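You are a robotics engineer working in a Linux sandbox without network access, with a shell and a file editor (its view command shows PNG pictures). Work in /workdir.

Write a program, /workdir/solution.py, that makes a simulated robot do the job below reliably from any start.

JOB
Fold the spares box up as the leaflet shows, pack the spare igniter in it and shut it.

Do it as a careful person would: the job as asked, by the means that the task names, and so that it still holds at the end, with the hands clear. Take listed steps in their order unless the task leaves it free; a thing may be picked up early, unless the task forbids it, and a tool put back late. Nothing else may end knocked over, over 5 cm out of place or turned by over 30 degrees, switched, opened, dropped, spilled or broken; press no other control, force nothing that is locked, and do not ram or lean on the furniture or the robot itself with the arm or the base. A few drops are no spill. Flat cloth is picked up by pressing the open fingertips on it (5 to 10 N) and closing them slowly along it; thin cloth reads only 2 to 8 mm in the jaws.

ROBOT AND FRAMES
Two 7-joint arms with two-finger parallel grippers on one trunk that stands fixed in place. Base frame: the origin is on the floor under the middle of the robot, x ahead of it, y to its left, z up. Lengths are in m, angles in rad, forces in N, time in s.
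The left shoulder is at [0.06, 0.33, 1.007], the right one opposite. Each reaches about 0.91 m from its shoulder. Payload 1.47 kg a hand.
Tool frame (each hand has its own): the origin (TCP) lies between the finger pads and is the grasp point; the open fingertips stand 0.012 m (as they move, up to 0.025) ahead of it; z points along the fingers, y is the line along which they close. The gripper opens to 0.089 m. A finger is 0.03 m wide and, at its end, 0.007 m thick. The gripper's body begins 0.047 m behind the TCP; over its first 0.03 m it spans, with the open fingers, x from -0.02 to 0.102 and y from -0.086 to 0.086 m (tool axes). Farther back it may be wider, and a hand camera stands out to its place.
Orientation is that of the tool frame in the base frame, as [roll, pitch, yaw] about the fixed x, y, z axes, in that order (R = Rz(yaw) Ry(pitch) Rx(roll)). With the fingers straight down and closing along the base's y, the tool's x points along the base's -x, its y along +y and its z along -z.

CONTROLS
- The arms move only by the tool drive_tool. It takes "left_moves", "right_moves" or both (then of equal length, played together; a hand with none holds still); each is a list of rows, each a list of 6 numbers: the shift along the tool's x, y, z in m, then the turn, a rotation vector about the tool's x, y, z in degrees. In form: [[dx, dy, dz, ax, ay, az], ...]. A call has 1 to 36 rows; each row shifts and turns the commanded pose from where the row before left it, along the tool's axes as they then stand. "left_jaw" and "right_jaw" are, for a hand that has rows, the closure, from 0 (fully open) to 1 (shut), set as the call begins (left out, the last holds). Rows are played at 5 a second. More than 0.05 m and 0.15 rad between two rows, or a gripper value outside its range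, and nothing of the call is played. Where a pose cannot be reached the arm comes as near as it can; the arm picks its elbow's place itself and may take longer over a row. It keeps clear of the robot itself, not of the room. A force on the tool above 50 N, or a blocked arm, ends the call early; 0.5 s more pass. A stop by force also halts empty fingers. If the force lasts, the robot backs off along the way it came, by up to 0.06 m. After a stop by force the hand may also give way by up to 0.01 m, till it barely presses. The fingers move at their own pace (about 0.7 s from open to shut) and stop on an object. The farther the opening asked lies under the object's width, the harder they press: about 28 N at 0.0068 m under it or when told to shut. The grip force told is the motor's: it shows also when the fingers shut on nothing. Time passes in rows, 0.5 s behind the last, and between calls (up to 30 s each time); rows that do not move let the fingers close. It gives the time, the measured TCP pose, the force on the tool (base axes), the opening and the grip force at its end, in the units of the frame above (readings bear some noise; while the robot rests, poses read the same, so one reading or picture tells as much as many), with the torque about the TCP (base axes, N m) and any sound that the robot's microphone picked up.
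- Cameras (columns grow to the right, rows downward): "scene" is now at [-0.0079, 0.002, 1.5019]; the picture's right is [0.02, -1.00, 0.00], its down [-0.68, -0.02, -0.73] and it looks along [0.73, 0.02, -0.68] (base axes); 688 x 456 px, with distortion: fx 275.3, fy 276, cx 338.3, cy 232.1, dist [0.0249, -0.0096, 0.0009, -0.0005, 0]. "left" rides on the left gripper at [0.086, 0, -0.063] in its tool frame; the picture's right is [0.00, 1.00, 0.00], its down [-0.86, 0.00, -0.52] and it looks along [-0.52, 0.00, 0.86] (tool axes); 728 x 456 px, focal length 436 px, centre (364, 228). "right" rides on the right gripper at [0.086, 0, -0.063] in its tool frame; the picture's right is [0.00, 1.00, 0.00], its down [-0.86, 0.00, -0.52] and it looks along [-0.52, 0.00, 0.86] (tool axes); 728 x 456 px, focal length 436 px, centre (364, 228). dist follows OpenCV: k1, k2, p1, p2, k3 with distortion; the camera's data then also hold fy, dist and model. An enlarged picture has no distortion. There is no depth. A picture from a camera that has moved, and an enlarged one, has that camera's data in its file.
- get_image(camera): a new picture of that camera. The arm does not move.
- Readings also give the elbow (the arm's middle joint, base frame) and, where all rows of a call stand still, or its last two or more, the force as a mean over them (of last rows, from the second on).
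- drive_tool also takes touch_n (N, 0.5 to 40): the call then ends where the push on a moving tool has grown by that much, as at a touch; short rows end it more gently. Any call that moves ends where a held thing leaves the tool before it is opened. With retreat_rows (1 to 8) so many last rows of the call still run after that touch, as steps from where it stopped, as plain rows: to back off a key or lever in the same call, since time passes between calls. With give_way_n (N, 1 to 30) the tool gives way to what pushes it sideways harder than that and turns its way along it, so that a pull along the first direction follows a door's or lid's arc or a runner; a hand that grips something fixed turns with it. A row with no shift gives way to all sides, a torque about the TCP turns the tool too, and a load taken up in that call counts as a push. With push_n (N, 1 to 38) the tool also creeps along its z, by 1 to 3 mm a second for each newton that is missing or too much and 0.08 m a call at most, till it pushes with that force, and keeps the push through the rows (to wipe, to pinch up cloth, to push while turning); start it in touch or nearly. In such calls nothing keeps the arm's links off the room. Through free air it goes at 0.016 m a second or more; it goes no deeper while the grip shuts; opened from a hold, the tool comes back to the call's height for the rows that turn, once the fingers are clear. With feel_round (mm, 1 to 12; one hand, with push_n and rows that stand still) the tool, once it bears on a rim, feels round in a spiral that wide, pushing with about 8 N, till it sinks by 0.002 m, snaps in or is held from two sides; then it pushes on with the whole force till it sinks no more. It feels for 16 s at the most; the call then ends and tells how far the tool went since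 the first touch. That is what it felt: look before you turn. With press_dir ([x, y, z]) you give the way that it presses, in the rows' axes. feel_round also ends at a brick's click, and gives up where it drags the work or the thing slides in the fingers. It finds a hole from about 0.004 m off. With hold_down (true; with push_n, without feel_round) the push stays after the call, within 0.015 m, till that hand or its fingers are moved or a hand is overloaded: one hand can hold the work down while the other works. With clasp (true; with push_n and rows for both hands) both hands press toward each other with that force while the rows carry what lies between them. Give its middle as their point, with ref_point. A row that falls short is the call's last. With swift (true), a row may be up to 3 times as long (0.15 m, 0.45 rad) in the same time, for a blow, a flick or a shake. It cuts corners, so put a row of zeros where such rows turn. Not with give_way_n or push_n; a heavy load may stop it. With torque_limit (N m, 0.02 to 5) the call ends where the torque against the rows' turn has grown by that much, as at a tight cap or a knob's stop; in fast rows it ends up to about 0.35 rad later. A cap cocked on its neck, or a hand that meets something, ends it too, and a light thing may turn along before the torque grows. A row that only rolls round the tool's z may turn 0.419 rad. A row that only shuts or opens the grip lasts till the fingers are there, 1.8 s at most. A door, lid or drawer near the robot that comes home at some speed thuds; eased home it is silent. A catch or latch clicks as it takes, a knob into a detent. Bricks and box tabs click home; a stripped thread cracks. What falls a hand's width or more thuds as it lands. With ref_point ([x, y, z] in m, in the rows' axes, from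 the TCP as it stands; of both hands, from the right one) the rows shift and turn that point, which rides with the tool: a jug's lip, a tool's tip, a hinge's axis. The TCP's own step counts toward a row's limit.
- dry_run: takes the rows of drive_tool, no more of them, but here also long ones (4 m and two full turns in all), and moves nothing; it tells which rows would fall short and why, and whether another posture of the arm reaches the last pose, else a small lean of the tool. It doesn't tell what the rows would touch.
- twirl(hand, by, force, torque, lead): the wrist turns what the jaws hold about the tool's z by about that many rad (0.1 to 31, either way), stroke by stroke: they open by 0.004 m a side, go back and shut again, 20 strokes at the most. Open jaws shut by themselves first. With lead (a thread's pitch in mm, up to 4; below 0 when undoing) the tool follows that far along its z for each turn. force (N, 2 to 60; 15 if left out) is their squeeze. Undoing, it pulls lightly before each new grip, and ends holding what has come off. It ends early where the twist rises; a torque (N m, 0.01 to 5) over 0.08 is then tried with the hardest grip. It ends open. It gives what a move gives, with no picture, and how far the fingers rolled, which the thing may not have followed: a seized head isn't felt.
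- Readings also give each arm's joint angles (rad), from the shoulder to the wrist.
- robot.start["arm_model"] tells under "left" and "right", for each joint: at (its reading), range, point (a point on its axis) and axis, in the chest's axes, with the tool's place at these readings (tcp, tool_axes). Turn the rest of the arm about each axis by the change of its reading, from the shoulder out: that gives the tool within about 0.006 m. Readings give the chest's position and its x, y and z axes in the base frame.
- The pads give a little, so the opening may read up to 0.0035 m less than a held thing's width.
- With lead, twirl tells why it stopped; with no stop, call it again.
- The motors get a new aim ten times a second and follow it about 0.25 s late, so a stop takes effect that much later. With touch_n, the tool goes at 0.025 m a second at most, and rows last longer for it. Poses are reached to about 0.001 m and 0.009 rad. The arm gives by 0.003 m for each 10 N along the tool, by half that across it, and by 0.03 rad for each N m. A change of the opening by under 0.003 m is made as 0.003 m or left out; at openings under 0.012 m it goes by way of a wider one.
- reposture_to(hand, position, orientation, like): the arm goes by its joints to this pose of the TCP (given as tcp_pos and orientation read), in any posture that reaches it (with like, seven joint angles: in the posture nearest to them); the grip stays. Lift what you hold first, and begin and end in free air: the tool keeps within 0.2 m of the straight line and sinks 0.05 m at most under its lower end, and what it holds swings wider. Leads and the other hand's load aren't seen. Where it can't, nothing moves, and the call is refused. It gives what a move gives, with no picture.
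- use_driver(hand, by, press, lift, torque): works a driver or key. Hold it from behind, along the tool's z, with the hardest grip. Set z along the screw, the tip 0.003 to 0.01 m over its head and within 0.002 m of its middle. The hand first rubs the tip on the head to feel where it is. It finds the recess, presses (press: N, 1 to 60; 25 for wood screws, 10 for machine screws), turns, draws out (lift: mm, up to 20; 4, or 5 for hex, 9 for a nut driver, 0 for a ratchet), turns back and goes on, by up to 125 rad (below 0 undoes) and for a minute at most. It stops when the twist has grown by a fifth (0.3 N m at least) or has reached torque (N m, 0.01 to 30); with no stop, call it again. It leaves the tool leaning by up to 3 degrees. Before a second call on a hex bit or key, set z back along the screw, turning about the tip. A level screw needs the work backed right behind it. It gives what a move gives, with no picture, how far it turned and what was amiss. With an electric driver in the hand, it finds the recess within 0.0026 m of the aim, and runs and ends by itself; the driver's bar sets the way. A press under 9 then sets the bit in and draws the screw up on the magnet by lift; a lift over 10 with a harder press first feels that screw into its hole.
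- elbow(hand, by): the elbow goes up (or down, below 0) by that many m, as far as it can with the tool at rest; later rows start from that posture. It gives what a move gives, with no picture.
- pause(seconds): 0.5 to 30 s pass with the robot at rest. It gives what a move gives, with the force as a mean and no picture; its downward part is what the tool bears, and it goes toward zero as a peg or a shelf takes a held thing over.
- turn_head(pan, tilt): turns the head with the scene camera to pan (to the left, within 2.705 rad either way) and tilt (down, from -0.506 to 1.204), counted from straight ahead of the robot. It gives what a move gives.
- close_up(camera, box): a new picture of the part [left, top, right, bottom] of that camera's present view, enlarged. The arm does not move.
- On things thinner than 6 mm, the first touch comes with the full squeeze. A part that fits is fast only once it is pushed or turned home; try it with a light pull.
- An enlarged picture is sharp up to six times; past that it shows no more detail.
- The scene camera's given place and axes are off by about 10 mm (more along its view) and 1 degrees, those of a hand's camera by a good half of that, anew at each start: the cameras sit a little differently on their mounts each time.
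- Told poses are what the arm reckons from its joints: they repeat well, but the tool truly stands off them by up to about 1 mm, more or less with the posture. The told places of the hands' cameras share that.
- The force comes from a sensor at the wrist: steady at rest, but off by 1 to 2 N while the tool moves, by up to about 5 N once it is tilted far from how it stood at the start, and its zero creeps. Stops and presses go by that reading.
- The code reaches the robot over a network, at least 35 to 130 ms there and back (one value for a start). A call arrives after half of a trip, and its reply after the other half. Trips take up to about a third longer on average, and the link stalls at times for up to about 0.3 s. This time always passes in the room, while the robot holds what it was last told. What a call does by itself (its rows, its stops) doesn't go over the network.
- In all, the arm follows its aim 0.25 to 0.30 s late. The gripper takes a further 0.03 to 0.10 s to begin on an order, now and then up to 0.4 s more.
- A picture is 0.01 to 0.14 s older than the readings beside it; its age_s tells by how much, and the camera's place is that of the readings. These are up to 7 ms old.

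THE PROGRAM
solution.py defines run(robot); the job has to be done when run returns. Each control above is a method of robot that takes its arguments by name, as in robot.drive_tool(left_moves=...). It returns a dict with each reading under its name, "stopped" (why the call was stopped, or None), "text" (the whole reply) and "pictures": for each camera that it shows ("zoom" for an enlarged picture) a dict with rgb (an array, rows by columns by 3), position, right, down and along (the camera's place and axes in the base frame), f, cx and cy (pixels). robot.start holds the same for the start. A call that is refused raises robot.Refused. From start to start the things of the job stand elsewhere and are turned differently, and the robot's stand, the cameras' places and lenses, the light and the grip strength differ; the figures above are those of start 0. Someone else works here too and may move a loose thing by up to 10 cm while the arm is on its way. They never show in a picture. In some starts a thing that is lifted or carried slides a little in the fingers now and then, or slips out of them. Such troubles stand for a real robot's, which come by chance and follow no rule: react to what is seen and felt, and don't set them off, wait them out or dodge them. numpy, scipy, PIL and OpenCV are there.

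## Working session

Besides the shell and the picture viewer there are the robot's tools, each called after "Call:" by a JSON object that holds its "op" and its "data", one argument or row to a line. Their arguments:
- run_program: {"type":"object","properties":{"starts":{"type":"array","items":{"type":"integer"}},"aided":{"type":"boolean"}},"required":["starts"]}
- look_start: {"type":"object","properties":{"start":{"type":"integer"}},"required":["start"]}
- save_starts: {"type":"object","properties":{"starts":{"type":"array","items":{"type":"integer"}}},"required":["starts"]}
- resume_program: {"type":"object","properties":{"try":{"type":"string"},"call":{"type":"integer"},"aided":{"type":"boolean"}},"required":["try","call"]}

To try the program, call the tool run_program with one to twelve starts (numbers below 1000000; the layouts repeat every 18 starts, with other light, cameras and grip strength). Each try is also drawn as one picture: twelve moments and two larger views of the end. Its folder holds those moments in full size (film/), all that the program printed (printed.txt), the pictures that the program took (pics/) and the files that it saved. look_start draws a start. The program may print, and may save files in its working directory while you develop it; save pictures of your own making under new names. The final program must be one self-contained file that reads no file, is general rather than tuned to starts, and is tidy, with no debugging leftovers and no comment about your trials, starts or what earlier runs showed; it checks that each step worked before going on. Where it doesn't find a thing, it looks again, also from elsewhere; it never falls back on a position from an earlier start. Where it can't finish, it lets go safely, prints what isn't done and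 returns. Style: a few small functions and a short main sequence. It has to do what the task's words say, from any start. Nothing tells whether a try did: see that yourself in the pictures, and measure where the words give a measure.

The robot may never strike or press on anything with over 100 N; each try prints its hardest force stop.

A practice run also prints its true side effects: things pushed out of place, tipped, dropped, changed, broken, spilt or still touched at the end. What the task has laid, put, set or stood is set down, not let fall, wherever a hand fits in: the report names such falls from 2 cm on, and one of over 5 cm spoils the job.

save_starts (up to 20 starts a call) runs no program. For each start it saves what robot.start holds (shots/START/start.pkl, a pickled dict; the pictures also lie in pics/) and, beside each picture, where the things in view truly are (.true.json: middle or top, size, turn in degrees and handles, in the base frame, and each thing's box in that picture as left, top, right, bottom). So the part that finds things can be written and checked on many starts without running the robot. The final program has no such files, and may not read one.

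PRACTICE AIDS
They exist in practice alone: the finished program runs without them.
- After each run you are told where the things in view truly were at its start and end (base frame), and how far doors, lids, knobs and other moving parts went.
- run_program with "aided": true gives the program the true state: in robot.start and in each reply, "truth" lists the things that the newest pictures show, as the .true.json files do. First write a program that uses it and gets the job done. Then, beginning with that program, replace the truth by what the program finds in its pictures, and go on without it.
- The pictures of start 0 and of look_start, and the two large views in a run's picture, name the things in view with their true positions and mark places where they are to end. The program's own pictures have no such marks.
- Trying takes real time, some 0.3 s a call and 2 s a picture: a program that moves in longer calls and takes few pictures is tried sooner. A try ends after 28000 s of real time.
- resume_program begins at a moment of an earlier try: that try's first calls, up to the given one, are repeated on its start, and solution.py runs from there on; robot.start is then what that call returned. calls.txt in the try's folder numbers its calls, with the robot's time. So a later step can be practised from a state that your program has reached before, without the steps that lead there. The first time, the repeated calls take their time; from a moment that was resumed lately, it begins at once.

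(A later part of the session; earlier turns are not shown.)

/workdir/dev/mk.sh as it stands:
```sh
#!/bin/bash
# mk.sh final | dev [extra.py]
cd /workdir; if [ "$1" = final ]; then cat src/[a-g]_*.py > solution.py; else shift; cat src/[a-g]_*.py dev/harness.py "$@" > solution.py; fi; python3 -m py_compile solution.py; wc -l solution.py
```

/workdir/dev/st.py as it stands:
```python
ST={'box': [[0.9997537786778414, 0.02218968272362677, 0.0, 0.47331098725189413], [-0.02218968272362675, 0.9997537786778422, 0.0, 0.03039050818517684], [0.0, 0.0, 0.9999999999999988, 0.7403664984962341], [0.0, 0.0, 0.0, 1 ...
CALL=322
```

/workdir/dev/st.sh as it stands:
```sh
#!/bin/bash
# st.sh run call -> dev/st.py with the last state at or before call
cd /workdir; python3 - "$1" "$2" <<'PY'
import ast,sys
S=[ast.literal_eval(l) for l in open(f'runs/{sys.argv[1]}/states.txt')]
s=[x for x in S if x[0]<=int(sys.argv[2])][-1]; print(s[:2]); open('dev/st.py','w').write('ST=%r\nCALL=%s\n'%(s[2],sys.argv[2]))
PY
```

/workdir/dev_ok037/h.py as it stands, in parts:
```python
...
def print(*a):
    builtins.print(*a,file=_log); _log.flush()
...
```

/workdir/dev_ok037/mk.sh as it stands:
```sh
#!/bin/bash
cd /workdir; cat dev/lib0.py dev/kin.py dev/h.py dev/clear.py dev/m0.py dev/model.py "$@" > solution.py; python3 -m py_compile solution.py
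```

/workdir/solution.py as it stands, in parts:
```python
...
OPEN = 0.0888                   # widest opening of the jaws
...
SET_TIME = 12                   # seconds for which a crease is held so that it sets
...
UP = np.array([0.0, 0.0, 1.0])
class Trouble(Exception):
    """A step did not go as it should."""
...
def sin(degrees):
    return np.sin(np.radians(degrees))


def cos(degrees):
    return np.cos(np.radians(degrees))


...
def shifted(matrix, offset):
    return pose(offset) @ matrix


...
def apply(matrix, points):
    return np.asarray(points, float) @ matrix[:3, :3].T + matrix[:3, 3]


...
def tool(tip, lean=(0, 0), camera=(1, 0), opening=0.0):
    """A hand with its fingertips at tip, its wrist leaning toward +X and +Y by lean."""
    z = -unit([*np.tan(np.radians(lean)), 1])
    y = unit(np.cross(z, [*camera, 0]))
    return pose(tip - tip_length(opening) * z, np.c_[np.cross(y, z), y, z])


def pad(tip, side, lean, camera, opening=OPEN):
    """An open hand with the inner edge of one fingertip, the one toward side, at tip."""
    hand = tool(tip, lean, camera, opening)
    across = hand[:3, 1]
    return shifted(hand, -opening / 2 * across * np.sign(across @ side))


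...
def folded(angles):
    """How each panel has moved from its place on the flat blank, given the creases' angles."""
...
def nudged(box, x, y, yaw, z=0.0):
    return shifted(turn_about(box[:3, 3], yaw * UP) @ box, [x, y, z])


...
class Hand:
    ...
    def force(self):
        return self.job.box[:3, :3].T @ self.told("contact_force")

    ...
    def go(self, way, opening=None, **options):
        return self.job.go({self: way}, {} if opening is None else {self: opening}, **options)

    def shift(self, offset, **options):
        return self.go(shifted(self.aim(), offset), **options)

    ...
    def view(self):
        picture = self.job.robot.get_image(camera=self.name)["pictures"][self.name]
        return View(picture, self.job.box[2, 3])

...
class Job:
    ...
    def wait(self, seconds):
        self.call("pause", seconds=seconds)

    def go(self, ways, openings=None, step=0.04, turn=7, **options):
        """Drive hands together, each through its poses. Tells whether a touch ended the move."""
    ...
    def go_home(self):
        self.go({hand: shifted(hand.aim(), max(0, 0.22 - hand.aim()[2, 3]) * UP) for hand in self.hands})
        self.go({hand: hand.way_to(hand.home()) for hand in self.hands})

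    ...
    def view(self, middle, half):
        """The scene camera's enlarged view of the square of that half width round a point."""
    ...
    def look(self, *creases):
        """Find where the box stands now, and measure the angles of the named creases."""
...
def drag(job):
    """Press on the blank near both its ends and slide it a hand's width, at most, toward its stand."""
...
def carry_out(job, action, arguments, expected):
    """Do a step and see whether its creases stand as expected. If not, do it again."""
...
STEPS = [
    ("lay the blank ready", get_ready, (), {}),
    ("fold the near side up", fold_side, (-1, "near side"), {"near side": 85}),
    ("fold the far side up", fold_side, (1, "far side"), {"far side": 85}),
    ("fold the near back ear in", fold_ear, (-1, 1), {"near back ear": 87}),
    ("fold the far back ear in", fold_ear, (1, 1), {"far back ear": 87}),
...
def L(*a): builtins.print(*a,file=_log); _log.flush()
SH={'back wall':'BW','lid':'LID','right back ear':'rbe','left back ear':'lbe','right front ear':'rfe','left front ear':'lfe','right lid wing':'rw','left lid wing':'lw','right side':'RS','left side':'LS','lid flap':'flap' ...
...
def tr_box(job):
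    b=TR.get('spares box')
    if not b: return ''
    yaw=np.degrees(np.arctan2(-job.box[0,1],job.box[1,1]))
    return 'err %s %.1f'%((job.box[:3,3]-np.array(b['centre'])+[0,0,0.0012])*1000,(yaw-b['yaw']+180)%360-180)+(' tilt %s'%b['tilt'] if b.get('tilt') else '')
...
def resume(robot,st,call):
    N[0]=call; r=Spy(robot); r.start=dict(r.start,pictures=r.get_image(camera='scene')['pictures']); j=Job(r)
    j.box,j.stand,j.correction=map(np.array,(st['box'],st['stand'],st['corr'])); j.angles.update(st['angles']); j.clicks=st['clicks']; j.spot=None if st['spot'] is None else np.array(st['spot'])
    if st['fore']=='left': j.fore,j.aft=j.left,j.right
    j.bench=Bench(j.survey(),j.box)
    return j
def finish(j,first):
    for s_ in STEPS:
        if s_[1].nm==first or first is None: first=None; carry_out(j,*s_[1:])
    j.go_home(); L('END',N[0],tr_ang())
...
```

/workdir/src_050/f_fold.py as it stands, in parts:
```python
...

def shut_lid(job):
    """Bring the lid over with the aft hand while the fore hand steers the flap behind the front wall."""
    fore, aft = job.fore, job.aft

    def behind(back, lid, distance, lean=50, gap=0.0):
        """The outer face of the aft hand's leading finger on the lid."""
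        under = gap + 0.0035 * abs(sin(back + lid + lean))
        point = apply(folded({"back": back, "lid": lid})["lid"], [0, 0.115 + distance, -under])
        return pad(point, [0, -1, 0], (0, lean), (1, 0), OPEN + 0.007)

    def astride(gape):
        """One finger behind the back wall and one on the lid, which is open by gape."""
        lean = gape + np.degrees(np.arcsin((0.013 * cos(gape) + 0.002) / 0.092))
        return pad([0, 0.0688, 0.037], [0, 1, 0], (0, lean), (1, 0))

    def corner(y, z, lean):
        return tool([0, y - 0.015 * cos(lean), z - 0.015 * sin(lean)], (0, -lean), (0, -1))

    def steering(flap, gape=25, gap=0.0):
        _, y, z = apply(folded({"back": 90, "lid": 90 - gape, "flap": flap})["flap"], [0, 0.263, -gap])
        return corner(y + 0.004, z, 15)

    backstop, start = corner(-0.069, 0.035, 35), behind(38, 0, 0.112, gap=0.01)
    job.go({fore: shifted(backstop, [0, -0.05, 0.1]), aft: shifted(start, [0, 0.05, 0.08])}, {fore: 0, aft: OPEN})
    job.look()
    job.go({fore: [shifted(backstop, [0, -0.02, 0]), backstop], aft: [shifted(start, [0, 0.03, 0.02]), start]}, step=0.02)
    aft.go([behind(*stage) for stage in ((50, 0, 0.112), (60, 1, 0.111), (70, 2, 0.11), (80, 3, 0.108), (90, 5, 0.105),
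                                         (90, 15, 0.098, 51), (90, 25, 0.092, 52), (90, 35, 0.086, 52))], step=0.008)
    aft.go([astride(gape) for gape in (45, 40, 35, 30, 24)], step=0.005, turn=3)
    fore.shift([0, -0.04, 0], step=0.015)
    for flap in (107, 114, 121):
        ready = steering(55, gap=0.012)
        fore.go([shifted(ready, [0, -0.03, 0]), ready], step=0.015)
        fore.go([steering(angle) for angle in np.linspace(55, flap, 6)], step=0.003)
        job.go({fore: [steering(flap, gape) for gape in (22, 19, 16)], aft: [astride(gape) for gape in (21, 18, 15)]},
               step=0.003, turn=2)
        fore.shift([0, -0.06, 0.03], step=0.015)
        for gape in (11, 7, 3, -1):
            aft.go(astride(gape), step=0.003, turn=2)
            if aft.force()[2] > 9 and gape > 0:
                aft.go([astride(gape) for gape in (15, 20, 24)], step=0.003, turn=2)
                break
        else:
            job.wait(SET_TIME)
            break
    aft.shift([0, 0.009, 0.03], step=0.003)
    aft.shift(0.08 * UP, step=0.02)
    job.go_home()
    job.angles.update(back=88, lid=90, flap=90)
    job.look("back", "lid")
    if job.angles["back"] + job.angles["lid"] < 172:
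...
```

```bash
cd /workdir && sed 's/|.*//' runs/054_start26/log.txt | cut -c1-260 | head -100
```

```text
    . 325 shut_lid:1149 F [-0.7 -1.1  0.3] A [ 0.  -0.8  1.1] o 0.0 88.7 BW=42 lbe=86 rfe=90 lfe=90 rw=91 lw=92 RS=89 LS=89 flap=54 FW=89 WT=85 IW=94 
   fit q 0.95 
   look 326 err [-1.4 -1.3  0.6] -0.2 off [-4.4  0.9] -1.1
    . 327 shut_lid:1151 F [-0.9 -0.9  0.2] A [ 0.2 -0.6  1.2] o 0.0 88.7  
    . 328 shut_lid:1152 F [-0.5 -0.9  0.1] A [0.1 0.5 2.6] o 0.0 88.7 BW=90 LID=34 rbe=90 lbe=90 
    . 329 shut_lid:1154 F [-0.5 -1.9  0.4] A [ 0.5 -0.6  2.5] o 0.0 88.7 LID=64 
    . 330 shift<shut_lid:1155 F [-0.6 -0.8  0.1] A [ 0.  -0.1  2. ] o 0.0 88.7  
    . 331 shut_lid:1158 F [-0.1 -0.4  0.1] A [ 0.2 -0.5  1.8] o 0.0 88.7  
    . 332 shut_lid:1159 F [-0.3 -1.7  1.2] A [-0.3  0.4  0.5] o 0.0 88.7 BW=86 LID=70 flap=65 
    . 333 shut_lid:1160 F [-0.2 -1.5  0.9] A [ 0.2  0.6 -0.1] o 0.0 88.7 LID=78 flap=69 
    . 334 shift<shut_lid:1162 F [-0.4 -0.4  0.3] A [ 0.2 -0.3  1.7] o 0.0 88.7 BW=88 LID=76 flap=54 
    . 335 shut_lid:1164 F [-0.3 -0.4 -0.1] A [-0.2 -0.4  1.6] o 0.0 88.7 LID=79 
    . 336 shut_lid:1164 F [-0.3 -0.4  0.1] A [-0.   0.1  1.5] o 0.0 88.7 BW=90 LID=82 
    . 337 shut_lid:1164 F [-0.3 -0.4  0. ] A [0.3 0.3 3.8] o 0.0 89.2 LID=84 flap=42 
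    . 338 shut_lid:1164 F [-0.2 -0.5  0.1] A [-1.7 -0.3  7.5] o 0.0 89.9 LID=86 flap=31 
    . 339 wait<shut_lid:1169 F [-0.2 -0.4 -0.1] A [-0.7 -0.9  7.2] o 0.0 89.9 flap=29 
    . 340 shift<shut_lid:1171 F [-0.3 -0.5  0. ] A [ 0.2 -0.2  1.1] o 0.0 88.7 BW=86 LID=75 flap=43 
    . 341 shift<shut_lid:1172 F [-0.2 -0.3  0.1] A [-0.2 -0.3  0.9] o 0.0 88.7 BW=63 LID=58 rbe=87 lbe=87 flap=46 
    . 342 go_home:619 F [-0.3 -0.6  0.2] A [-0.2 -0.5  0.5] o 0.0 88.7 BW=51 LID=51 
    . 343 go_home:620 F [-0.1  0.3 -0.2] A [-0.1 -0.4  0.5] o 0.0 88.7  
   fit q 0.84 {'back': 59, 'lid': 42}
   look 344 err [-1.5  2.8  0.6] -0.2 off [-4.6  4. ] -1.1
  !!TROUBLE 344 shut_lid the lid stands ajar
    . 345 let_go:870 F [-0.3  0.1 -0.1] A [-0.3 -0.3  0.6] o 0.0 88.7  
    . 346 leave:615 F [-0.2  0.2 -0.1] A [-0.2 -0.4  0.5] o 0.0 88.7  
    . 347 go_home:619 F [-0.2  0.1 -0.1] A [-0.2 -0.3  0.5] o 0.0 88.7  
    . 348 go_home:620 F [-0.4  0.2 -0.2] A [-0.2 -0.4  0.6] o 0.0 88.7  
    . 349 untwist:505 F [-0.1  0.2 -0.2] A [-0.2 -0.7  0.7] o 0.0 88.7  
    . 350 untwist:505 F [-0.4  0.4 -0.1] A [-0.3 -0.7  0.8] o 0.0 88.7  
   fit q 0.94 {'back': 53, 'lid': 48, 'flap': 52}
   look 351 err [-1.6 -0.6  0.6] -0.1 off [-4.6  0.6] -0.9
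    . 352 shut_lid:1149 F [-0.8 -1.   0.2] A [-0.1 -0.6  0.5] o 0.0 88.7  
   fit q 0.97 
   look 353 err [-1.4 -2.9  0.6] -0.1 off [-4.5 -1.6] -1.0
    . 354 shut_lid:1151 F [-0.7 -0.8 -0.2] A [ 0.  -0.4  0.7] o 0.0 88.7  
    . 355 shut_lid:1152 F [ 0.4 -5.5  0.5] A [-3.9 10.3 20.4] o 0.0 89.2 BW=63 LID=61 rbe=93 lbe=93 
  !!STOP 356 shut_lid:1154 stopped in row 7 (left hand): the force on the tool passed its limit at 55 N (the readings are from after the stop); the commanded
    . 356 shut_lid:1154 F [-0.9 -2.7  0.5] A [-0.2  0.2  3. ] o 0.0 89.2 BW=66 rbe=95 lbe=95 rw=89 lw=90 
  !!TROUBLE 356 shut_lid stopped in row 7 (left hand): the force on the tool passed its limit at 55 N (the readings are from after the stop); the commanded pose is now the measured one
    . 357 let_go:870 F [-0.4 -1.   0.1] A [ 0.  -0.6  1. ] o 0.0 88.7 BW=55 LID=54 rbe=87 lbe=87 
    . 358 leave:615 F [-0.3 -0.8 -0.2] A [-0.2 -0.5  0.7] o 0.0 88.7 BW=52 LID=52 
    . 359 go_home:619 F [-0.4 -0.9  0. ] A [-0.5 -0.6  0.9] o 0.0 88.7  
    . 360 go_home:620 F [-0.2  0.3  0. ] A [-0.4 -0.5  0.5] o 0.0 88.7  
    . 361 untwist:505 F [-0.3  0.5 -0.3] A [-0.3 -0.7  0.2] o 0.0 88.7  
    . 362 untwist:505 F [-0.2  0.5 -0.2] A [-0.3 -0.8  0.5] o 0.0 88.7  
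   fit q 0.97 {'back': 49, 'lid': 53, 'flap': 48}
   look 363 err [-1.7 -4.   0.6] 0.3 off [ -1.7 -12.8] -1.6
    . 364 shut_lid:1149 F [-0.5 -0.8  0.2] A [-0.1 -0.1  0.8] o 0.0 88.7  
   fit q 0.97 
   look 365 err [-1.6 -4.2  0.6] 0.3 off [ -1.6 -13. ] -1.6
    . 366 shut_lid:1151 F [-0.5 -1.  -0.1] A [-0.1 -0.5  0.7] o 0.0 88.7  
    . 367 shut_lid:1152 F [ 1.2 -6.1  0.2] A [-1.9  7.4 17.8] o 0.0 89.2 BW=63 LID=61 rbe=93 lbe=93 
  !!STOP 368 shut_lid:1154 stopped in row 8 (left hand): the force on the tool passed its limit at 54 N (the readings are from after the stop); the commanded
    . 368 shut_lid:1154 F [-0.9 -3.   0.3] A [-0.2  0.7  3.8] o 0.0 89.6 BW=65 rbe=97 lbe=96 lw=88 
  !!TROUBLE 368 shut_lid stopped in row 8 (left hand): the force on the tool passed its limit at 54 N (the readings are from after the stop); the commanded pose is now the measured one
    . 369 let_go:870 F [-0.3 -0.8  0.1] A [-0.3 -0.9  0.9] o 0.0 88.7 BW=56 LID=54 rbe=87 lbe=87 
    . 370 leave:615 F [-0.6 -0.9 -0.1] A [-0.1 -0.7  0.9] o 0.0 88.7 BW=52 LID=52 
    . 371 go_home:619 F [-0.4 -0.7  0.1] A [-0.3 -1.   0.7] o 0.0 88.7  
    . 372 go_home:620 F [-0.   0.3 -0.2] A [-0.5 -0.9  0.7] o 0.0 88.7  
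    . 373 untwist:505 F [-0.2  0.3 -0.1] A [-0.4 -0.8  0.5] o 0.0 88.7  
    . 374 untwist:505 F [-0.2  0.3 -0.2] A [-0.4 -0.8  0.4] o 0.0 88.7  
   fit q 0.95 {'back': 48, 'lid': 55, 'flap': 46}
   look 375 err [-1.6 -4.6  0.6] -0.4 off [  1.4 -25.4] -2.3
Traceback (most recent call last):
  File "solution.py", line 1379, in run
    finish(j,'shut_lid')
    ~~~~~~^^^^^^^^^^^^^^
  File "solution.py", line 1371, in finish
    if s_[1].nm==first or first is None: first=None; carry_out(j,*s_[1:])
                                                     ~~~~~~~~~^^^^^^^^^^^
  File "solution.py", line 1302, in w
    try: r=fn(*a,**k)
           ~~^^^^^^^^
  File "solution.py", line 1221, in carry_out
    raise trouble or Trouble(f"not standing as it should: {', '.join(astray)}")
  File "solution.py", line 1210, in carry_out
    action(job, *arguments)
    ~~~~~~^^^^^^^^^^^^^^^^^
  File "solution.py", line 1302, in w
    try: r=fn(*a,**k)
           ~~^^^^^^^^
  File "solution.py", line 1154, in shut_lid
    aft.go([astride(gape) for gape in (45, 40, 35, 30, 24)], step=0.005, turn=3)
    ~~~~~~^^^^^^^^^^^^^^^^^^^^^^^^^^^^^^^^^^^^^^^^^^^^^^^^^^^^^^^^^^^^^^^^^^^^^^
  File "solution.py", line 454, in go
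    return self.job.go({self: way}, {} if opening is None else {self: opening}, **options)
           ~~~~~~~~~~~^^^^^^^^^^^^^^^^^^^^^^^^^^^^^^^^^^^^^^^^^^^^^^^^^^^^^^^^^^^^^^^^^^^^
  File "solution.py", line 1356, in go_checked
    return _go(s,ways,openings,**kw)
  File "solution.py", line 586, in go
    raise Trouble(stopped or "an arm cannot reach the work")
<run_path>.Trouble: stopped in row 8 (left hand): the force on the tool passed its limit at 54 N (the readings are from after the stop); the commanded pose is now the measured one
```

```bash
cd /workdir && python3 - <<'EOF'
import glob,re,numpy as np
np.set_printoptions(precision=1,suppress=True)
for f in sorted(glob.glob('runs/04[5-7]*/log.txt')+glob.glob('runs/05[014]*/log.txt')):
    T=open(f).read().split('\n')
    i=[k for k,l in enumerate(T) if 'wait<shut_lid' in l][0]
    R=[re.search(r'A \[(.*?)\] o \S+ (\S+)',l) for l in T[i-5:i]]
    F=np.array([[float(x) for x in r[1].split()] for r in R])
    print(f[5:-8].ljust(12),F[:,2],'d',F[1:,2]-F[0,2],[r[2] for r in R][-2:],re.findall(r'flap=\d+',' '.join(T[i-8:i])))
EOF
```

```text
045_start10  [0.4 2.4 1.9 0.6 2.3] d [2.  1.5 0.2 1.9] ['88.9', '89.3'] ['flap=102', 'flap=104', 'flap=93', 'flap=90', 'flap=87']
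045_start2   [0.6 2.7 1.4 1.4 2.4] d [2.1 0.8 0.8 1.8] ['88.9', '88.9'] ['flap=102', 'flap=104', 'flap=93', 'flap=90', 'flap=88']
045_start4   [-0.1  1.9  2.   2.2  2. ] d [2.  2.1 2.3 2.1] ['88.8', '88.8'] ['flap=104', 'flap=107', 'flap=93', 'flap=90', 'flap=88']
045_start7   [1.  2.3 1.5 2.4 2.3] d [1.3 0.5 1.4 1.3] ['88.8', '88.8'] ['flap=106', 'flap=93', 'flap=90', 'flap=88']
046_start0   [-0.7  1.2  0.8  0.1  1.2] d [1.9 1.5 0.8 1.9] ['88.7', '88.7'] ['flap=102', 'flap=93', 'flap=90', 'flap=87']
046_start1   [0.5 3.  3.  2.4 3.1] d [2.5 2.5 1.9 2.6] ['88.7', '89.3'] ['flap=100', 'flap=102', 'flap=93', 'flap=90', 'flap=87']
046_start13  [0.1 1.9 1.  1.7 2.1] d [1.8 0.9 1.6 2. ] ['88.9', '88.9'] ['flap=100', 'flap=103', 'flap=93', 'flap=90', 'flap=88']
046_start3   [-1.1  1.1  1.   0.7  1.3] d [2.2 2.1 1.8 2.4] ['89.0', '89.0'] ['flap=102', 'flap=105', 'flap=93', 'flap=90', 'flap=87']
046_start5   [0.1 2.1 1.6 1.7 1.8] d [2.  1.5 1.6 1.7] ['88.7', '88.7'] ['flap=100', 'flap=104', 'flap=93', 'flap=90', 'flap=88']
046_start6   [0.6 2.2 1.  1.1 2.3] d [1.6 0.4 0.5 1.7] ['88.8', '88.8'] ['flap=101', 'flap=104', 'flap=93', 'flap=90', 'flap=88']
047_start11  [0.2 1.5 1.8 1.8 1.9] d [1.3 1.6 1.6 1.7] ['88.9', '88.9'] ['flap=103', 'flap=105', 'flap=93', 'flap=90', 'flap=88']
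047_start14  [-0.5  1.9  1.4  1.6  1.6] d [2.4 1.9 2.1 2.1] ['88.7', '88.7'] ['flap=104', 'flap=107', 'flap=93', 'flap=90', 'flap=88']
047_start15  [-0.4  0.6  1.  -0.8  1.2] d [ 1.   1.4 -0.4  1.6] ['88.8', '89.3'] ['flap=103', 'flap=93', 'flap=90', 'flap=88']
047_start16  [-0.3  2.   1.   0.   1.7] d [2.3 1.3 0.3 2. ] ['88.7', '88.7'] ['flap=101', 'flap=105', 'flap=93', 'flap=90', 'flap=87']
047_start17  [-0.2  2.   1.4  0.5  1.3] d [2.2 1.6 0.7 1.5] ['88.8', '88.8'] ['flap=96', 'flap=100', 'flap=93', 'flap=90', 'flap=87']
047_start9   [-0.2  2.1  1.1  1.6  2. ] d [2.3 1.3 1.8 2.2] ['88.8', '88.8'] ['flap=99', 'flap=101', 'flap=93', 'flap=90', 'flap=88']
050_start21  [0.2 2.5 1.5 1.6 2. ] d [2.3 1.3 1.4 1.8] ['88.8', '88.8'] ['flap=99', 'flap=102', 'flap=93', 'flap=90', 'flap=88']
050_start26  [1.2 2.2 2.7 0.9 2.5] d [ 1.   1.5 -0.3  1.3] ['88.7', '89.2'] ['flap=102', 'flap=109', 'flap=93', 'flap=90', 'flap=88']
050_start28  [-1.5  0.4  0.   0.   0.9] d [1.9 1.5 1.5 2.4] ['88.7', '88.7'] ['flap=100', 'flap=106', 'flap=93', 'flap=90', 'flap=87']
050_start29  [0.  1.8 1.4 1.2 2.1] d [1.8 1.4 1.2 2.1] ['88.4', '88.8'] ['flap=103', 'flap=93', 'flap=90', 'flap=87']
050_start30  [-0.5  1.5  0.6  1.1  1. ] d [2.  1.1 1.6 1.5] ['88.7', '89.2'] ['flap=105', 'flap=93', 'flap=90', 'flap=88']
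050_start35  [-0.6  1.8  1.6  1.2  1.6] d [2.4 2.2 1.8 2.2] ['88.8', '88.8'] ['flap=102', 'flap=93', 'flap=90', 'flap=87']
051_start26  [0.8 2.  1.8 2.1 2. ] d [1.2 1.  1.3 1.2] ['88.7', '88.7'] ['flap=103', 'flap=107', 'flap=93', 'flap=90', 'flap=87']
054_start26  [1.7 1.6 1.5 3.8 7.5] d [-0.1 -0.2  2.1  5.8] ['89.2', '89.9'] ['flap=65', 'flap=69', 'flap=54', 'flap=42', 'flap=31']
```

```bash
cd /workdir && python3 - <<'EOF'
s=open('src/f_fold.py').read()
i=s.index('def shut_lid(job):')
s=s[:i]+'''def astride(gape):
    """The open hand with one finger behind the back wall and one on the lid, which is open by gape."""
    lean = gape + np.degrees(np.arcsin((0.013 * cos(gape) + 0.002) / 0.092))
    return pad([0, 0.0688, 0.037], [0, 1, 0], (0, lean), (1, 0))


def prodding(y, z, lean):
    """The shut hand, coming from the front, with the leading edge of its fingertips at y and z."""
    return tool([0, y - 0.015 * cos(lean), z - 0.015 * sin(lean)], (0, -lean), (0, -1))


def swing_lid(job):
    """Stand the back wall up and bring the lid over, while the fore hand keeps the box from sliding."""
    def behind(back, lid, distance, lean=50, gap=0.0):
        under = gap + 0.0035 * abs(sin(back + lid + lean))
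        point = apply(folded({"back": back, "lid": lid})["lid"], [0, 0.115 + distance, -under])
        return pad(point, [0, -1, 0], (0, lean), (1, 0), OPEN + 0.007)

    if job.angles["lid"] < 20:
        way = [behind(38, 0, 0.112, gap=0.01), behind(50, 0, 0.112), behind(60, 1, 0.111),
               behind(70, 2, 0.11), behind(80, 3, 0.108), behind(90, 5, 0.105),
               behind(90, 15, 0.098, 51), behind(90, 25, 0.092, 52), behind(90, 35, 0.086, 52)]
    else:
        way = [shifted(astride(62), [0, 0.06, -0.01]), shifted(astride(62), [0, 0.02, -0.008]), astride(62)]
    fore, aft, backstop = job.fore, job.aft, prodding(-0.069, 0.035, 35)
    job.go({fore: shifted(backstop, [0, -0.05, 0.1]), aft: shifted(way[0], [0, 0.05, 0.08])},
           {fore: 0, aft: OPEN})
    job.look()
    job.go({fore: [shifted(backstop, [0, -0.02, 0]), backstop],
            aft: [shifted(way[0], [0, 0.03, 0.02]), way[0]]}, step=0.02)
    aft.go(way[1:], step=0.008)
    aft.go([astride(gape) for gape in (45, 40, 35, 30, 24)], step=0.005, turn=3)
    fore.shift([0, -0.04, 0], step=0.015)


def tuck_flap(job, flap):
    """Bend the flap in by that angle and lower the lid. Tells whether it slid behind the front wall."""
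    def steering(angle, gape=25, gap=0.0):
        _, y, z = apply(folded({"back": 90, "lid": 90 - gape, "flap": angle})["flap"], [0, 0.263, -gap])
        return prodding(y + 0.004, z, 15)

    fore, aft, ready = job.fore, job.aft, steering(55, gap=0.012)
    fore.go([shifted(ready, [0, -0.03, 0]), ready], step=0.015)
    fore.go([steering(angle) for angle in np.linspace(55, flap, 6)], step=0.003)
    job.go({fore: [steering(flap, gape) for gape in (22, 19, 16)],
            aft: [astride(gape) for gape in (21, 18, 15)]}, step=0.003, turn=2)
    fore.shift([0, -0.06, 0.03], step=0.015)
    free = aft.force()[2]
    for gape in (11, 7, 3, -1):
        aft.go(astride(gape), step=0.003, turn=2)
        if aft.force()[2] > free + 4.2:
            aft.go([astride(gape) for gape in (15, 20, 24)], step=0.003, turn=2)
            return False
    return True


def shut_lid(job):
    """Bring the lid over, tuck its flap in and see that it stays shut without a hand on it."""
    swing_lid(job)
    if any(tuck_flap(job, flap) for flap in (107, 114, 121)):
        job.wait(SET_TIME)
    job.aft.shift([0, 0.009, 0.03], step=0.003)
    job.aft.shift(0.08 * UP, step=0.02)
    job.go_home()
    job.angles.update(back=88, lid=90, flap=90)
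    job.look("back", "lid")
    if job.angles["back"] + job.angles["lid"] < 172:
        raise Trouble("the lid stands ajar")
'''
open('src/f_fold.py','w').write(s)
EOF
cat > dev/x.py <<'EOF'
FL=[(70,)]
def run(robot):
    j=resume(robot,ST,CALL)
    try:
        finish(j,'shut_lid')
        for _ in range(4): j.wait(30); j.view(j.box[:3,3],0.2); L({k:TR[k]['now'] for k in SH if k in TR})
    except Exception: L(_tb.format_exc())
EOF
dev/mk.sh dev dev/st.py dev/x.py && sed -i 's/for flap in (107, 114, 121)):/for flap in (FL.pop() if FL else (107, 114, 121))):/' solution.py
```

```text
1397 solution.py
```

Call:
{"op": "resume_program", "data": {
  "try": "050_start26",
  "call": 322,
  "aided": true
}}

```text
start 26: the program ran to its end; ended at 927 s after 61 calls; force stops 0; side effects: none; picture: runs/055_start26/film.png
truly, at the start (base frame, m): spares box middle [0.561, 0.11, 0.741], turned 14.0 degrees; spare igniter middle [0.523, -0.232, 0.756], turned -156.0 degrees; spares box inside top [0.56, 0.111, 0.743], turned 14.0 degrees; spares box left back ear middle [0.432, 0.171, 0.741], turned to 0.0 degrees (shut 90.0, open 0.0); spares box left side middle [0.453, 0.083, 0.741], turned to 0.0 degrees (shut 90.0, open 0.0); spares box back wall middle [0.539, 0.198, 0.741], turned to -0.0 degrees (shut 90.0, open 0.0); spares box left lid wing middle [0.421, 0.26, 0.741], turned to 0.0 degrees (shut 90.0, open 0.0); spares box left front ear middle [0.475, -0.006, 0.741], turned to -0.0 degrees (shut 90.0, open 0.0); spares box lid middle [0.519, 0.281, 0.741], turned to -0.0 degrees (shut 90.0, open 0.0); spares box front wall middle [0.582, 0.022, 0.741], turned to -0.0 degrees (shut 90.0, open 0.0); spares box wall top middle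 [0.589, -0.005, 0.741], turned to -0.0 degrees (shut 90.0, open 0.0); spares box right back ear middle [0.646, 0.224, 0.741], turned to 0.0 degrees (shut 90.0, open 0.0); spares box lid flap middle [0.499, 0.36, 0.741], turned to 0.0 degrees (shut 90.0, open 0.0); spares box right side middle [0.668, 0.136, 0.741], turned to 0.0 degrees (shut 90.0, open 0.0); spares box inner wall middle [0.595, -0.031, 0.741], turned to 0.0 degrees (shut 90.0, open 0.0); spares box right lid wing middle [0.615, 0.308, 0.741], turned to 0.0 degrees (shut 90.0, open 0.0)
truly, at the end (base frame, m): spares box middle [0.474, 0.021, 0.741], turned -1.0 degrees
truly, parts that move: spares box left back ear turns from 90 (shut) to 0 (open) degrees: 0 at the start, 0 to 90 on the way, 89.4 at the end; spares box left side turns from 90 (shut) to 0 (open) degrees: 0 at the start, 0 to 89.1 on the way, 89.1 at the end; spares box back wall turns from 90 (shut) to 0 (open) degrees: -0 at the start, -0 to 90.5 on the way, 87.3 at the end; spares box left lid wing turns from 90 (shut) to 0 (open) degrees: 0 at the start, 0 to 92.3 on the way, 91.3 at the end; spares box left front ear turns from 90 (shut) to 0 (open) degrees: -0 at the start, -0 to -0 on the way, -0 at the end; spares box lid turns from 90 (shut) to 0 (open) degrees: -0 at the start, -0 to 91.9 on the way, 91.9 at the end; spares box front wall turns from 90 (shut) to 0 (open) degrees: -0 at the start, -0 to 89.5 on the way, 89.4 at the end; spares box wall top turns from 90 (shut) to 0 (open) degrees: -0 at the start, -0 to 84.6 on the way, 84.6 at the end
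```

```bash
cd /workdir && sed 's/|.*//' runs/055_start26/log.txt | cut -c1-260 | tail -n +12 | head -80
```

```text
    . 335 tuck_flap:1175 F [-0.3 -0.4  0. ] A [-0.3  0.1  1.5] o 0.0 88.7 BW=90 LID=78 
    . 336 tuck_flap:1175 F [-0.3 -0.5  0.1] A [ 0.4 -0.2  1.6] o 0.0 88.7 LID=81 
    . 337 tuck_flap:1175 F [-0.2 -0.4  0.2] A [-0.9  0.2  3.3] o 0.0 89.2 LID=84 flap=43 
    . 338 tuck_flap:1175 F [-0.2 -0.5  0.2] A [-2.3  0.4  7.7] o 0.0 89.6 LID=86 flap=27 
    . 339 tuck_flap:1177 F [-0.2 -0.6  0.1] A [-0.2 -0.6  1.7] o 0.0 88.7 BW=84 LID=70 flap=43 
    . 340 shift<shut_lid:1187 F [-0.3 -0.4  0.1] A [-0.2 -0.5  0.8] o 0.0 88.7 BW=79 LID=59 
    . 341 shift<shut_lid:1188 F [-0.3 -0.3 -0.1] A [-0.1 -0.5  0.4] o 0.0 88.7 BW=51 LID=48 rbe=87 lbe=86 
    . 342 go_home:619 F [-0.2 -0.1 -0.1] A [ 0.2 -0.4  0.6] o 0.0 88.7  
    . 343 go_home:620 F [-0.1  0.2 -0.3] A [ 0.  -0.4  0.6] o 0.0 88.7  
   fit q 0.85 {'back': 57, 'lid': 41}
   look 344 err [-2.3  0.5  0.6] 0.0 off [-5.3 -0.2] -0.9
  !!TROUBLE 344 shut_lid the lid stands ajar
    . 345 let_go:870 F [-0.1  0.2 -0.3] A [-0.1 -0.5  0.3] o 0.0 88.7  
    . 346 leave:615 F [-0.1  0.3 -0.1] A [-0.2 -0.5  0.4] o 0.0 88.7  
    . 347 go_home:619 F [-0.1  0.1 -0.2] A [-0.1 -0.4  0.4] o 0.0 88.7  
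    . 348 go_home:620 F [-0.3 -0.1 -0.2] A [-0.1 -0.5  0.8] o 0.0 88.7  
    . 349 untwist:505 F [-0.2  0.4  0. ] A [ 0.2 -0.3  0.7] o 0.0 88.7  
    . 350 untwist:505 F [-0.2  0.3  0.1] A [-0.1 -0.4  0.4] o 0.0 88.7  
   fit q 0.93 {'back': 52, 'lid': 47, 'flap': 47}
   look 351 err [-2.1 -1.5  0.6] 0.3 off [-5.1 -2.3] -0.6
    . 352 swing_lid:1151 F [ 0.1 -1.2  0. ] A [ 0.  -0.4  0.9] o 0.0 88.7  
   fit q 0.94 
   look 353 err [-2.  -4.   0.6] 0.2 off [-5.  -4.8] -0.6
    . 354 swing_lid:1154 F [-0.4 -1.1  0.2] A [-0.1 -0.7  0.9] o 0.0 88.7  
    . 355 swing_lid:1156 F [-0.4 -3.6 -0.1] A [-0.2  1.9  0.1] o 0.0 88.7 BW=86 LID=50 rbe=89 lbe=89 
    . 356 swing_lid:1157 F [-0.4 -1.4  0.1] A [-0.5 -0.   1.1] o 0.0 88.7 BW=90 LID=64 
    . 357 shift<swing_lid:1158 F [-0.5 -1.   0.1] A [-0.4  0.1  1.2] o 0.0 88.7  
    . 358 tuck_flap:1168 F [-0.3 -0.5  0.2] A [0.  0.  1.1] o 0.0 88.7 BW=88 LID=66 
    . 359 tuck_flap:1169 F [-0.1 -4.5  1.4] A [-0.   2.7  0.5] o 0.0 88.7 BW=84 LID=71 flap=105 
    . 360 tuck_flap:1170 F [ 0.9 -3.8  0.9] A [-0.9  3.1  0.9] o 0.0 88.7 BW=86 LID=78 flap=108 
    . 361 shift<tuck_flap:1172 F [-0.4 -0.3 -0.1] A [-0.2 -0.4  0.7] o 0.0 88.7 flap=93 
    . 362 tuck_flap:1175 F [-0.3 -0.3 -0.1] A [-0.4 -0.1  1.6] o 0.0 88.7 LID=81 
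    . 363 tuck_flap:1175 F [-0.5 -0.2 -0.1] A [-0.9 -1.1  2.6] o 0.0 88.7 LID=84 
    . 364 tuck_flap:1175 F [-0.3 -0.4  0. ] A [-0.5 -0.6  1.1] o 0.0 88.7 LID=88 flap=90 
    . 365 tuck_flap:1175 F [-0.3 -0.3  0. ] A [-0.6 -0.5  2.6] o 0.0 88.7 LID=92 flap=88 
    . 366 wait<shut_lid:1186 F [-0.4 -0.4  0. ] A [-0.3 -1.1  1.3] o 0.0 88.7  
    . 367 shift<shut_lid:1187 F [-0.4 -0.3  0. ] A [-0.3 -0.6  0.6] o 0.0 88.7  
    . 368 shift<shut_lid:1188 F [-0.5 -0.4 -0.1] A [-0.3 -0.5  0.2] o 0.0 88.7  
    . 369 go_home:619 F [-0.3 -0.3  0.1] A [-0.2 -0.5  0.7] o 0.0 88.7  
    . 370 go_home:620 F [-0.2  0.6 -0.2] A [-0.2 -0.7  0.5] o 0.0 88.7  
   fit q 0.98 {'back': 87, 'lid': 91}
   look 371 err [-2.1 -1.8  0.6] 0.1 off [ -6.1 -10.6] -0.8
    . 372 leave:615 F [-0.2  0.4 -0.1] A [-0.2 -0.8  0.6] o 0.0 88.7  
   fit q 0.98 {'back': 87, 'lid': 91, 'flap': 90}
   look 373 err [-2.1 -1.9  0.6] 0.1 off [ -6.1 -10.6] -0.8
== shut_lid() call 373 t 802 err [-2.1 -1.9  0.6] 0.1 [471.9  19.1 740.4] q
    . 374 go_home:619 F [-0.2  0.4 -0.2] A [-0.2 -0.8  0.6] o 0.0 88.7  
    . 375 go_home:620 F [-0.2  0.4 -0.1] A [-0.2 -0.8  0.6] o 0.0 88.7  
END 375 
    . 376 wait<run:1396 F [-0.3  0.6 -0.2] A [-0.5 -0.8  0.5] o 0.0 88.7  
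{}
    . 378 wait<run:1396 F [-0.2  0.5 -0.3] A [-0.3 -0.7  0.5] o 0.0 88.7  
{}
    . 380 wait<run:1396 F [-0.1  0.5 -0.3] A [-0.5 -0.7  0.5] o 0.0 88.7  
{}
    . 382 wait<run:1396 F [-0.1  0.4 -0.3] A [-0.4 -0.8  0.4] o 0.0 88.7  
{}
```

```bash
cd /workdir && grep == runs/050_start21/log.txt | cut -c1-60 | sed -n '7,10p'; C=$(grep "== fold_side(-1" runs/050_start21/log.txt | sed 's/.*call \([0-9]*\).*/\1/'); echo $C; dev/st.sh 050_start21 $C && cat > dev/x.py <<'EOF'
FL=[(70,114,121)]
def shove(j,dx,dy,yaw):
    b,s=j.box,j.stand; j.stand=nudged(b,dx,dy,yaw); drag(j); j.box,j.stand=b,s; j.go_home(); L('shoved',N[0],tr_box(j))
def run(robot):
    j=resume(robot,ST,CALL)
    try:
        shove(j,0.08,0.05,8)
        for s_ in STEPS[2:5]: carry_out(j,*s_[1:])
        shove(j,0.03,-0.09,-10)
        for s_ in STEPS[5:9]: carry_out(j,*s_[1:])
        shove(j,0.08,-0.06,-8)
        finish(j,'crease_back')
    except Exception: L(_tb.format_exc())
EOF
dev/mk.sh dev dev/st.py dev/x.py && sed -i 's/for flap in (107, 114, 121)):/for flap in (FL.pop() if FL else (107, 114, 121))):/' solution.py
```

```text
== get_ready() call 111 t 208 err [-0.5 -0.3 -0.2] -0.7 [432
== fold_side(-1, 'near side') call 138 t 274 err [-2.   1.1 
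== fold_side(1, 'far side') call 165 t 338 err [-2.6  1.3 -0
== fold_ear(-1, 1) call 178 t 373 err [-1.8  1.7 -0.2] -0.3 
138
(138, "fold_side(-1, 'near side')")
1403 solution.py
```

Call:
{"op": "resume_program", "data": {
  "try": "050_start21",
  "call": 138,
  "aided": true
}}

```text
start 21: the program ran to its end; ended at 1040 s after 339 calls; force stops 0; side effects: none; picture: runs/056_start21/film.png
truly, at the start (base frame, m): spares box middle [0.478, 0.163, 0.741], turned -164.0 degrees; spare igniter middle [0.663, -0.305, 0.756], turned -169.0 degrees; spares box inside top [0.478, 0.162, 0.743], turned -164.0 degrees; spares box front wall middle [0.453, 0.251, 0.741], turned to -0.0 degrees (shut 90.0, open 0.0); spares box wall top middle [0.445, 0.277, 0.741], turned to -0.0 degrees (shut 90.0, open 0.0); spares box inner wall middle [0.437, 0.303, 0.741], turned to 0.0 degrees (shut 90.0, open 0.0); spares box left front ear middle [0.558, 0.283, 0.741], turned to -0.0 degrees (shut 90.0, open 0.0); spares box right front ear middle [0.346, 0.221, 0.741], turned to -0.0 degrees (shut 90.0, open 0.0); spares box lid flap middle [0.55, -0.084, 0.741], turned to 0.0 degrees (shut 90.0, open 0.0); spares box left side middle [0.584, 0.194, 0.741], turned to 0.0 degrees (shut 90.0, open 0.0); spares box right side middle [0.372, 0.132, 0.741], turned to 0.0 degrees (shut 90.0, open 0.0); spares box back wall middle [0.503, 0.076, 0.741], turned to -0.0 degrees (shut 90.0, open 0.0); spares box right lid wing middle [0.432, -0.037, 0.741], turned to 0.0 degrees (shut 90.0, open 0.0); spares box left back ear middle [0.609, 0.108, 0.741], turned to 0.0 degrees (shut 90.0, open 0.0); spares box right back ear middle [0.397, 0.046,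 0.741], turned to 0.0 degrees (shut 90.0, open 0.0); spares box lid middle [0.527, -0.006, 0.741], turned to -0.0 degrees (shut 90.0, open 0.0)
truly, at the end (base frame, m): spares box middle [0.509, -0.08, 0.741], turned 171.0 degrees; spare igniter middle [0.614, 0.38, 0.756], turned -180.0 degrees; spares box inside top [0.508, -0.082, 0.743], turned 171.0 degrees; spares box lid flap middle [0.478, -0.287, 0.868], turned to 0.1 degrees (shut 90.0, open 0.0); spares box right lid wing middle [0.408, -0.205, 0.829], turned to 93.2 degrees (shut 90.0, open 0.0); spares box lid middle [0.487, -0.227, 0.814], turned to 0.4 degrees (shut 90.0, open 0.0); spares box left lid wing middle [0.585, -0.244, 0.816], turned to 0.3 degrees (shut 90.0, open 0.0); spares box back wall middle [0.496, -0.164, 0.757], turned to 41.2 degrees (shut 90.0, open 0.0); spares box right back ear middle [0.44, -0.135, 0.766], turned to 86.3 degrees (shut 90.0, open 0.0); spares box left back ear middle [0.558, -0.153, 0.766], turned to 86.1 degrees (shut 90.0, open 0.0)
truly, parts that move: spares box front wall turns from 90 (shut) to 0 (open) degrees: -0 at the start, -0.1 to 90.6 on the way, 89.4 at the end; spares box wall top turns from 90 (shut) to 0 (open) degrees: -0 at the start, -0 to 97.8 on the way, 82.9 at the end; spares box inner wall turns from 90 (shut) to 0 (open) degrees: 0 at the start, 0 to 109.6 on the way, 96.1 at the end; spares box left front ear turns from 90 (shut) to 0 (open) degrees: -0 at the start, -12.5 to 144 on the way, 89.6 at the end; spares box right front ear turns from 90 (shut) to 0 (open) degrees: -0 at the start, -8.6 to 143.4 on the way, 89.6 at the end; spares box lid flap turns from 90 (shut) to 0 (open) degrees: 0 at the start, -0.8 to 5.3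 on the way, 0.1 at the end; spares box left side turns from 90 (shut) to 0 (open) degrees: 0 at the start, 0 to 140.5 on the way, 88.8 at the end; spares box right side turns from 90 (shut) to 0 (open) degrees: 0 at the start, 0 to 138.7 on the way, 88.8 at the end
```

```bash
cd /workdir && grep -v '^    \.' runs/056_start21/log.txt | grep -v POSTURE | cut -c1-130 | grep -v 'fit q 0.9[0-9] $' | head -110
```

```text
   fit q 0.84 
   look 142 err [ 0.1 -0.   0.8] -0.7 off [-83.5  41.3] 8.6
shoved 156 err [-62.  -33.9  -0.2] -5.1
   fit q 0.85 
   look 158 err [-1.8  0.1 -0.2] 0.5 off [ 64.1 -37.7] -4.7
   look 160 err [-1.1  0.4 -0.2] 0.3 off [ 64.8 -38. ] -4.5
   fit q 0.95 {'far side': 82}
   look 184 err [-1.9  1.   0.8] 0.6 off [ 63.  -38.6] -5.8
== fold_side(1, 'far side') call 184 t 374 err [-1.9  1.   0.8] 0.6 [492.1   8.  740.6] q
   look 186 err [-1.9  0.7  0.8] 0.6 off [ 63.  -38.3] -5.8
   look 199 err [-1.8  1.2 -0.2] 0.2 off [ 8.2 -1.6] 0.6
   look 201 err [-1.9  1.3 -0.2] 0.2 off [ 8.1 -1.8] 0.6
   look 214 err [-1.9  0.7  0.8] 0.3 off [ 3.1 -0.1] 0.5
== drag_to_stand call 214 t 429 err [-1.9  0.7  0.8] 0.3 [432.1 -30.3 740.6] q
   look 216 err [-2.   0.7  0.8] 0.2 off [ 3.1 -0.1] 0.5
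   fit q 0.94 {'near back ear': 87}
   look 227 err [-2.2  1.4 -0.2] 0.6 off [ 0.8 -0.8] 0.2
== fold_ear(-1, 1) call 227 t 465 err [-2.2  1.4 -0.2] 0.6 [429.8 -29.6 740.6] q
   look 229 err [-1.9  1.2 -0.2] 0.4 off [ 1.1 -0.5] 0.4
   fit q 0.97 {'far back ear': 84}
   look 240 err [-1.5  1.4 -0.2] 0.4 off [-0.5 -0.8] 0.4
== fold_ear(1, 1) call 240 t 501 err [-1.5  1.4 -0.2] 0.4 [428.5 -29.6 740.6] q
   look 242 err [-1.6  1.4 -0.2] 0.4 off [-46.2 -82.9] -10.0
shoved 254 err [-34.5  86.4  -0.2] 9.4
   look 256 err [-1.9  1.  -0.2] 0.1 off [32.4 84.5] 9.7
   look 258 err [-1.8  0.8 -0.2] 0.2 off [32.5 84.6] 9.6
   fit q 0.98 {'near front ear': 87}
   look 269 err [-1.2  1.7 -0.2] 0.2 off [31.1 83.8] 9.6
== fold_ear(-1, -1) call 269 t 575 err [-1.2  1.7 -0.2] 0.2 [ 459.8 -114.3  740.6] q
   look 271 err [-1.5  1.  -0.2] 0.4 off [30.8 84.5] 9.4
   look 283 err [-1.8  1.1 -0.2] -0.4 off [9.2 6.5] 1.2
   look 285 err [-2.   0.9 -0.2] -0.3 off [9.  6.7] 1.1
   look 297 err [-2.4  0.9 -0.2] -0.3 off [1.6 0.8] 0.1
== drag_to_stand call 297 t 623 err [-2.4  0.9 -0.2] -0.3 [430.6 -31.1 740.6] q
   look 299 err [-1.7  1.1 -0.2] -0.5 off [2.3 0.5] 0.3
   fit q 0.98 {'far front ear': 85}
   look 310 err [-0.9  1.1 -0.2] 0.3 off [ 1.1 -0.5] 0.5
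== fold_ear(1, -1) call 310 t 662 err [-0.9  1.1 -0.2] 0.3 [430.1 -29.9 740.6] q
   look 312 err [-1.   1.2 -0.2] 0.4 off [ 1.  -0.6] 0.4
   fit q 0.99 {'front': 88, 'top': 90, 'inner': 90}
   look 355 err [-2.   1.7 -0.2] 0.5 off [-0.  -0.1] 0.3
== roll_front() call 355 t 743 err [-2.   1.7 -0.2] 0.5 [429.  -30.3 740.6] q
   look 357 err [-2.1  1.7 -0.2] 0.5 off [-0.1 -0.1] 0.3
  !! 360 shift<bear:483 heard: click, click
   fit q 0.96 {'front': 88, 'near side': 88, 'far side': 88}
   look 371 err [-1.7  0.9 -0.2] 0.6 off [-0.6 -0.3] 0.2
== seat_tabs() call 371 t 774 err [-1.7  0.9 -0.2] 0.6 [428.3 -30.1 740.6] q
   look 373 err [-1.6  0.7 -0.2] 0.5 off [-87.9 -47.4] -8.0
shoved 386 err [-74.7  56.9   0.8] 6.6
   look 389 err [-1.8  0.7  0.8] 0.5 off [72.4 55.6] 6.3
   fit q 1.00 
   look 391 err [-1.7  0.4  0.8] 0.4 off [72.6 56. ] 6.4
   fit q 0.98 {'back': 38}
   look 402 err [-2.5  1.1  0.8] -0.1 off [71.7 56.3] 6.9
== crease_back() call 402 t 857 err [-2.5  1.1  0.8] -0.1 [500.5 -86.9 740.6] q
   look 403 err [-2.5  1.1  0.8] -0.1 off [71.7 56.3] 6.9
  !! 415 fold_wing:1075 left hand out of reach, approached as far as the arm can: row 8 (row 8: the arm is stretched; short by 0.0
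  !! 416 fold_wing:1076 left hand out of reach, approached as far as the arm can: row 1 (row 1: the arm is stretched; short by 0.0
  !! 417 fold_wing:1076 left hand out of reach, approached as far as the arm can: row 1 (row 1: the arm is stretched; short by 0.0
  !! 418 fold_wing:1076 left hand out of reach, approached as far as the arm can: row 1 (row 1: the arm is stretched; short by 0.0
  !! 419 fold_wing:1076 left hand out of reach, approached as far as the arm can: row 1 (row 1: the arm is stretched; short by 0.0
  !!TROUBLE 419 fold_wings_and_flap an arm cannot reach the work
   fit q 0.98 {'back': 41, 'near wing': 59, 'far wing': 1, 'flap': 4}
   look 427 err [-2.3 -0.1  0.8] -0.9 off [73.9 55.4] 7.7
   look 428 err [-2.4  0.2  0.8] -0.9 off [73.8 55.1] 7.7
  !! 440 fold_wing:1075 left hand out of reach, approached as far as the arm can: row 8 (row 8: the arm is stretched; short by 0.0
  !! 441 fold_wing:1076 left hand out of reach, approached as far as the arm can: row 1 (row 1: the arm is stretched; short by 0.0
  !! 442 fold_wing:1076 left hand out of reach, approached as far as the arm can: row 1 (row 1: the arm is stretched; short by 0.0
  !! 443 fold_wing:1076 left hand out of reach, approached as far as the arm can: row 1 (row 1: the arm is stretched; short by 0.0
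  !! 444 fold_wing:1076 left hand out of reach, approached as far as the arm can: row 1 (row 1: the arm is stretched; short by 0.0
  !!TROUBLE 444 fold_wings_and_flap an arm cannot reach the work
   fit q 0.99 {'back': 42, 'near wing': 59, 'far wing': 0, 'flap': 3}
   look 452 err [-2.6  0.1  0.8] -0.3 off [75.6 51.2] 8.1
   look 453 err [-2.6  0.1  0.8] -0.4 off [75.6 51.2] 8.2
  !! 465 fold_wing:1075 left hand out of reach, approached as far as the arm can: row 8 (row 8: the arm is stretched; short by 0.0
  !! 466 fold_wing:1076 left hand out of reach, approached as far as the arm can: row 1 (row 1: the arm is stretched; short by 0.0
  !! 467 fold_wing:1076 left hand out of reach, approached as far as the arm can: row 1 (row 1: the arm is stretched; short by 0.0
  !! 468 fold_wing:1076 left hand out of reach, approached as far as the arm can: row 1 (row 1: the arm is stretched; short by 0.0
  !! 469 fold_wing:1076 left hand out of reach, approached as far as the arm can: row 1 (row 1: the arm is stretched; short by 0.0
  !!TROUBLE 469 fold_wings_and_flap an arm cannot reach the work
   fit q 0.99 {'back': 42, 'near wing': 59, 'far wing': 0, 'flap': 2}
   look 477 err [-2.3  0.4  0.8] -0.1 off [77.9 48.9] 8.8
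Traceback (most recent call last):
  File "solution.py", line 1402, in run
    finish(j,'crease_back')
    ~~~~~~^^^^^^^^^^^^^^^^^
  File "solution.py", line 1387, in finish
    if s_[1].nm==first or first is None: first=None; carry_out(j,*s_[1:])
                                                     ~~~~~~~~~^^^^^^^^^^^
  File "solution.py", line 1318, in w
    try: r=fn(*a,**k)
           ~~^^^^^^^^
  File "solution.py", line 1237, in carry_out
    raise trouble or Trouble(f"not standing as it should: {', '.join(astray)}")
  File "solution.py", line 1226, in carry_out
    action(job, *arguments)
    ~~~~~~^^^^^^^^^^^^^^^^^
  File "solution.py", line 1318, in w
    try: r=fn(*a,**k)
           ~~^^^^^^^^
  File "solution.py", line 1097, in fold_wings_and_flap
    fold_wing(job, s, 55)
    ~~~~~~~~~^^^^^^^^^^^^
  File "solution.py", line 1076, in fold_wing
    fore.go([finger(np.array([0.052, 0])), pushing(0, 0.012)], step=0.015)
    ~~~~~~~^^^^^^^^^^^^^^^^^^^^^^^^^^^^^^^^^^^^^^^^^^^^^^^^^^^^^^^^^^^^^^^
  File "solution.py", line 454, in go
    return self.job.go({self: way}, {} if opening is None else {self: opening}, **options)
           ~~~~~~~~~~~^^^^^^^^^^^^^^^^^^^^^^^^^^^^^^^^^^^^^^^^^^^^^^^^^^^^^^^^^^^^^^^^^^^^
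  File "solution.py", line 1372, in go_checked
```

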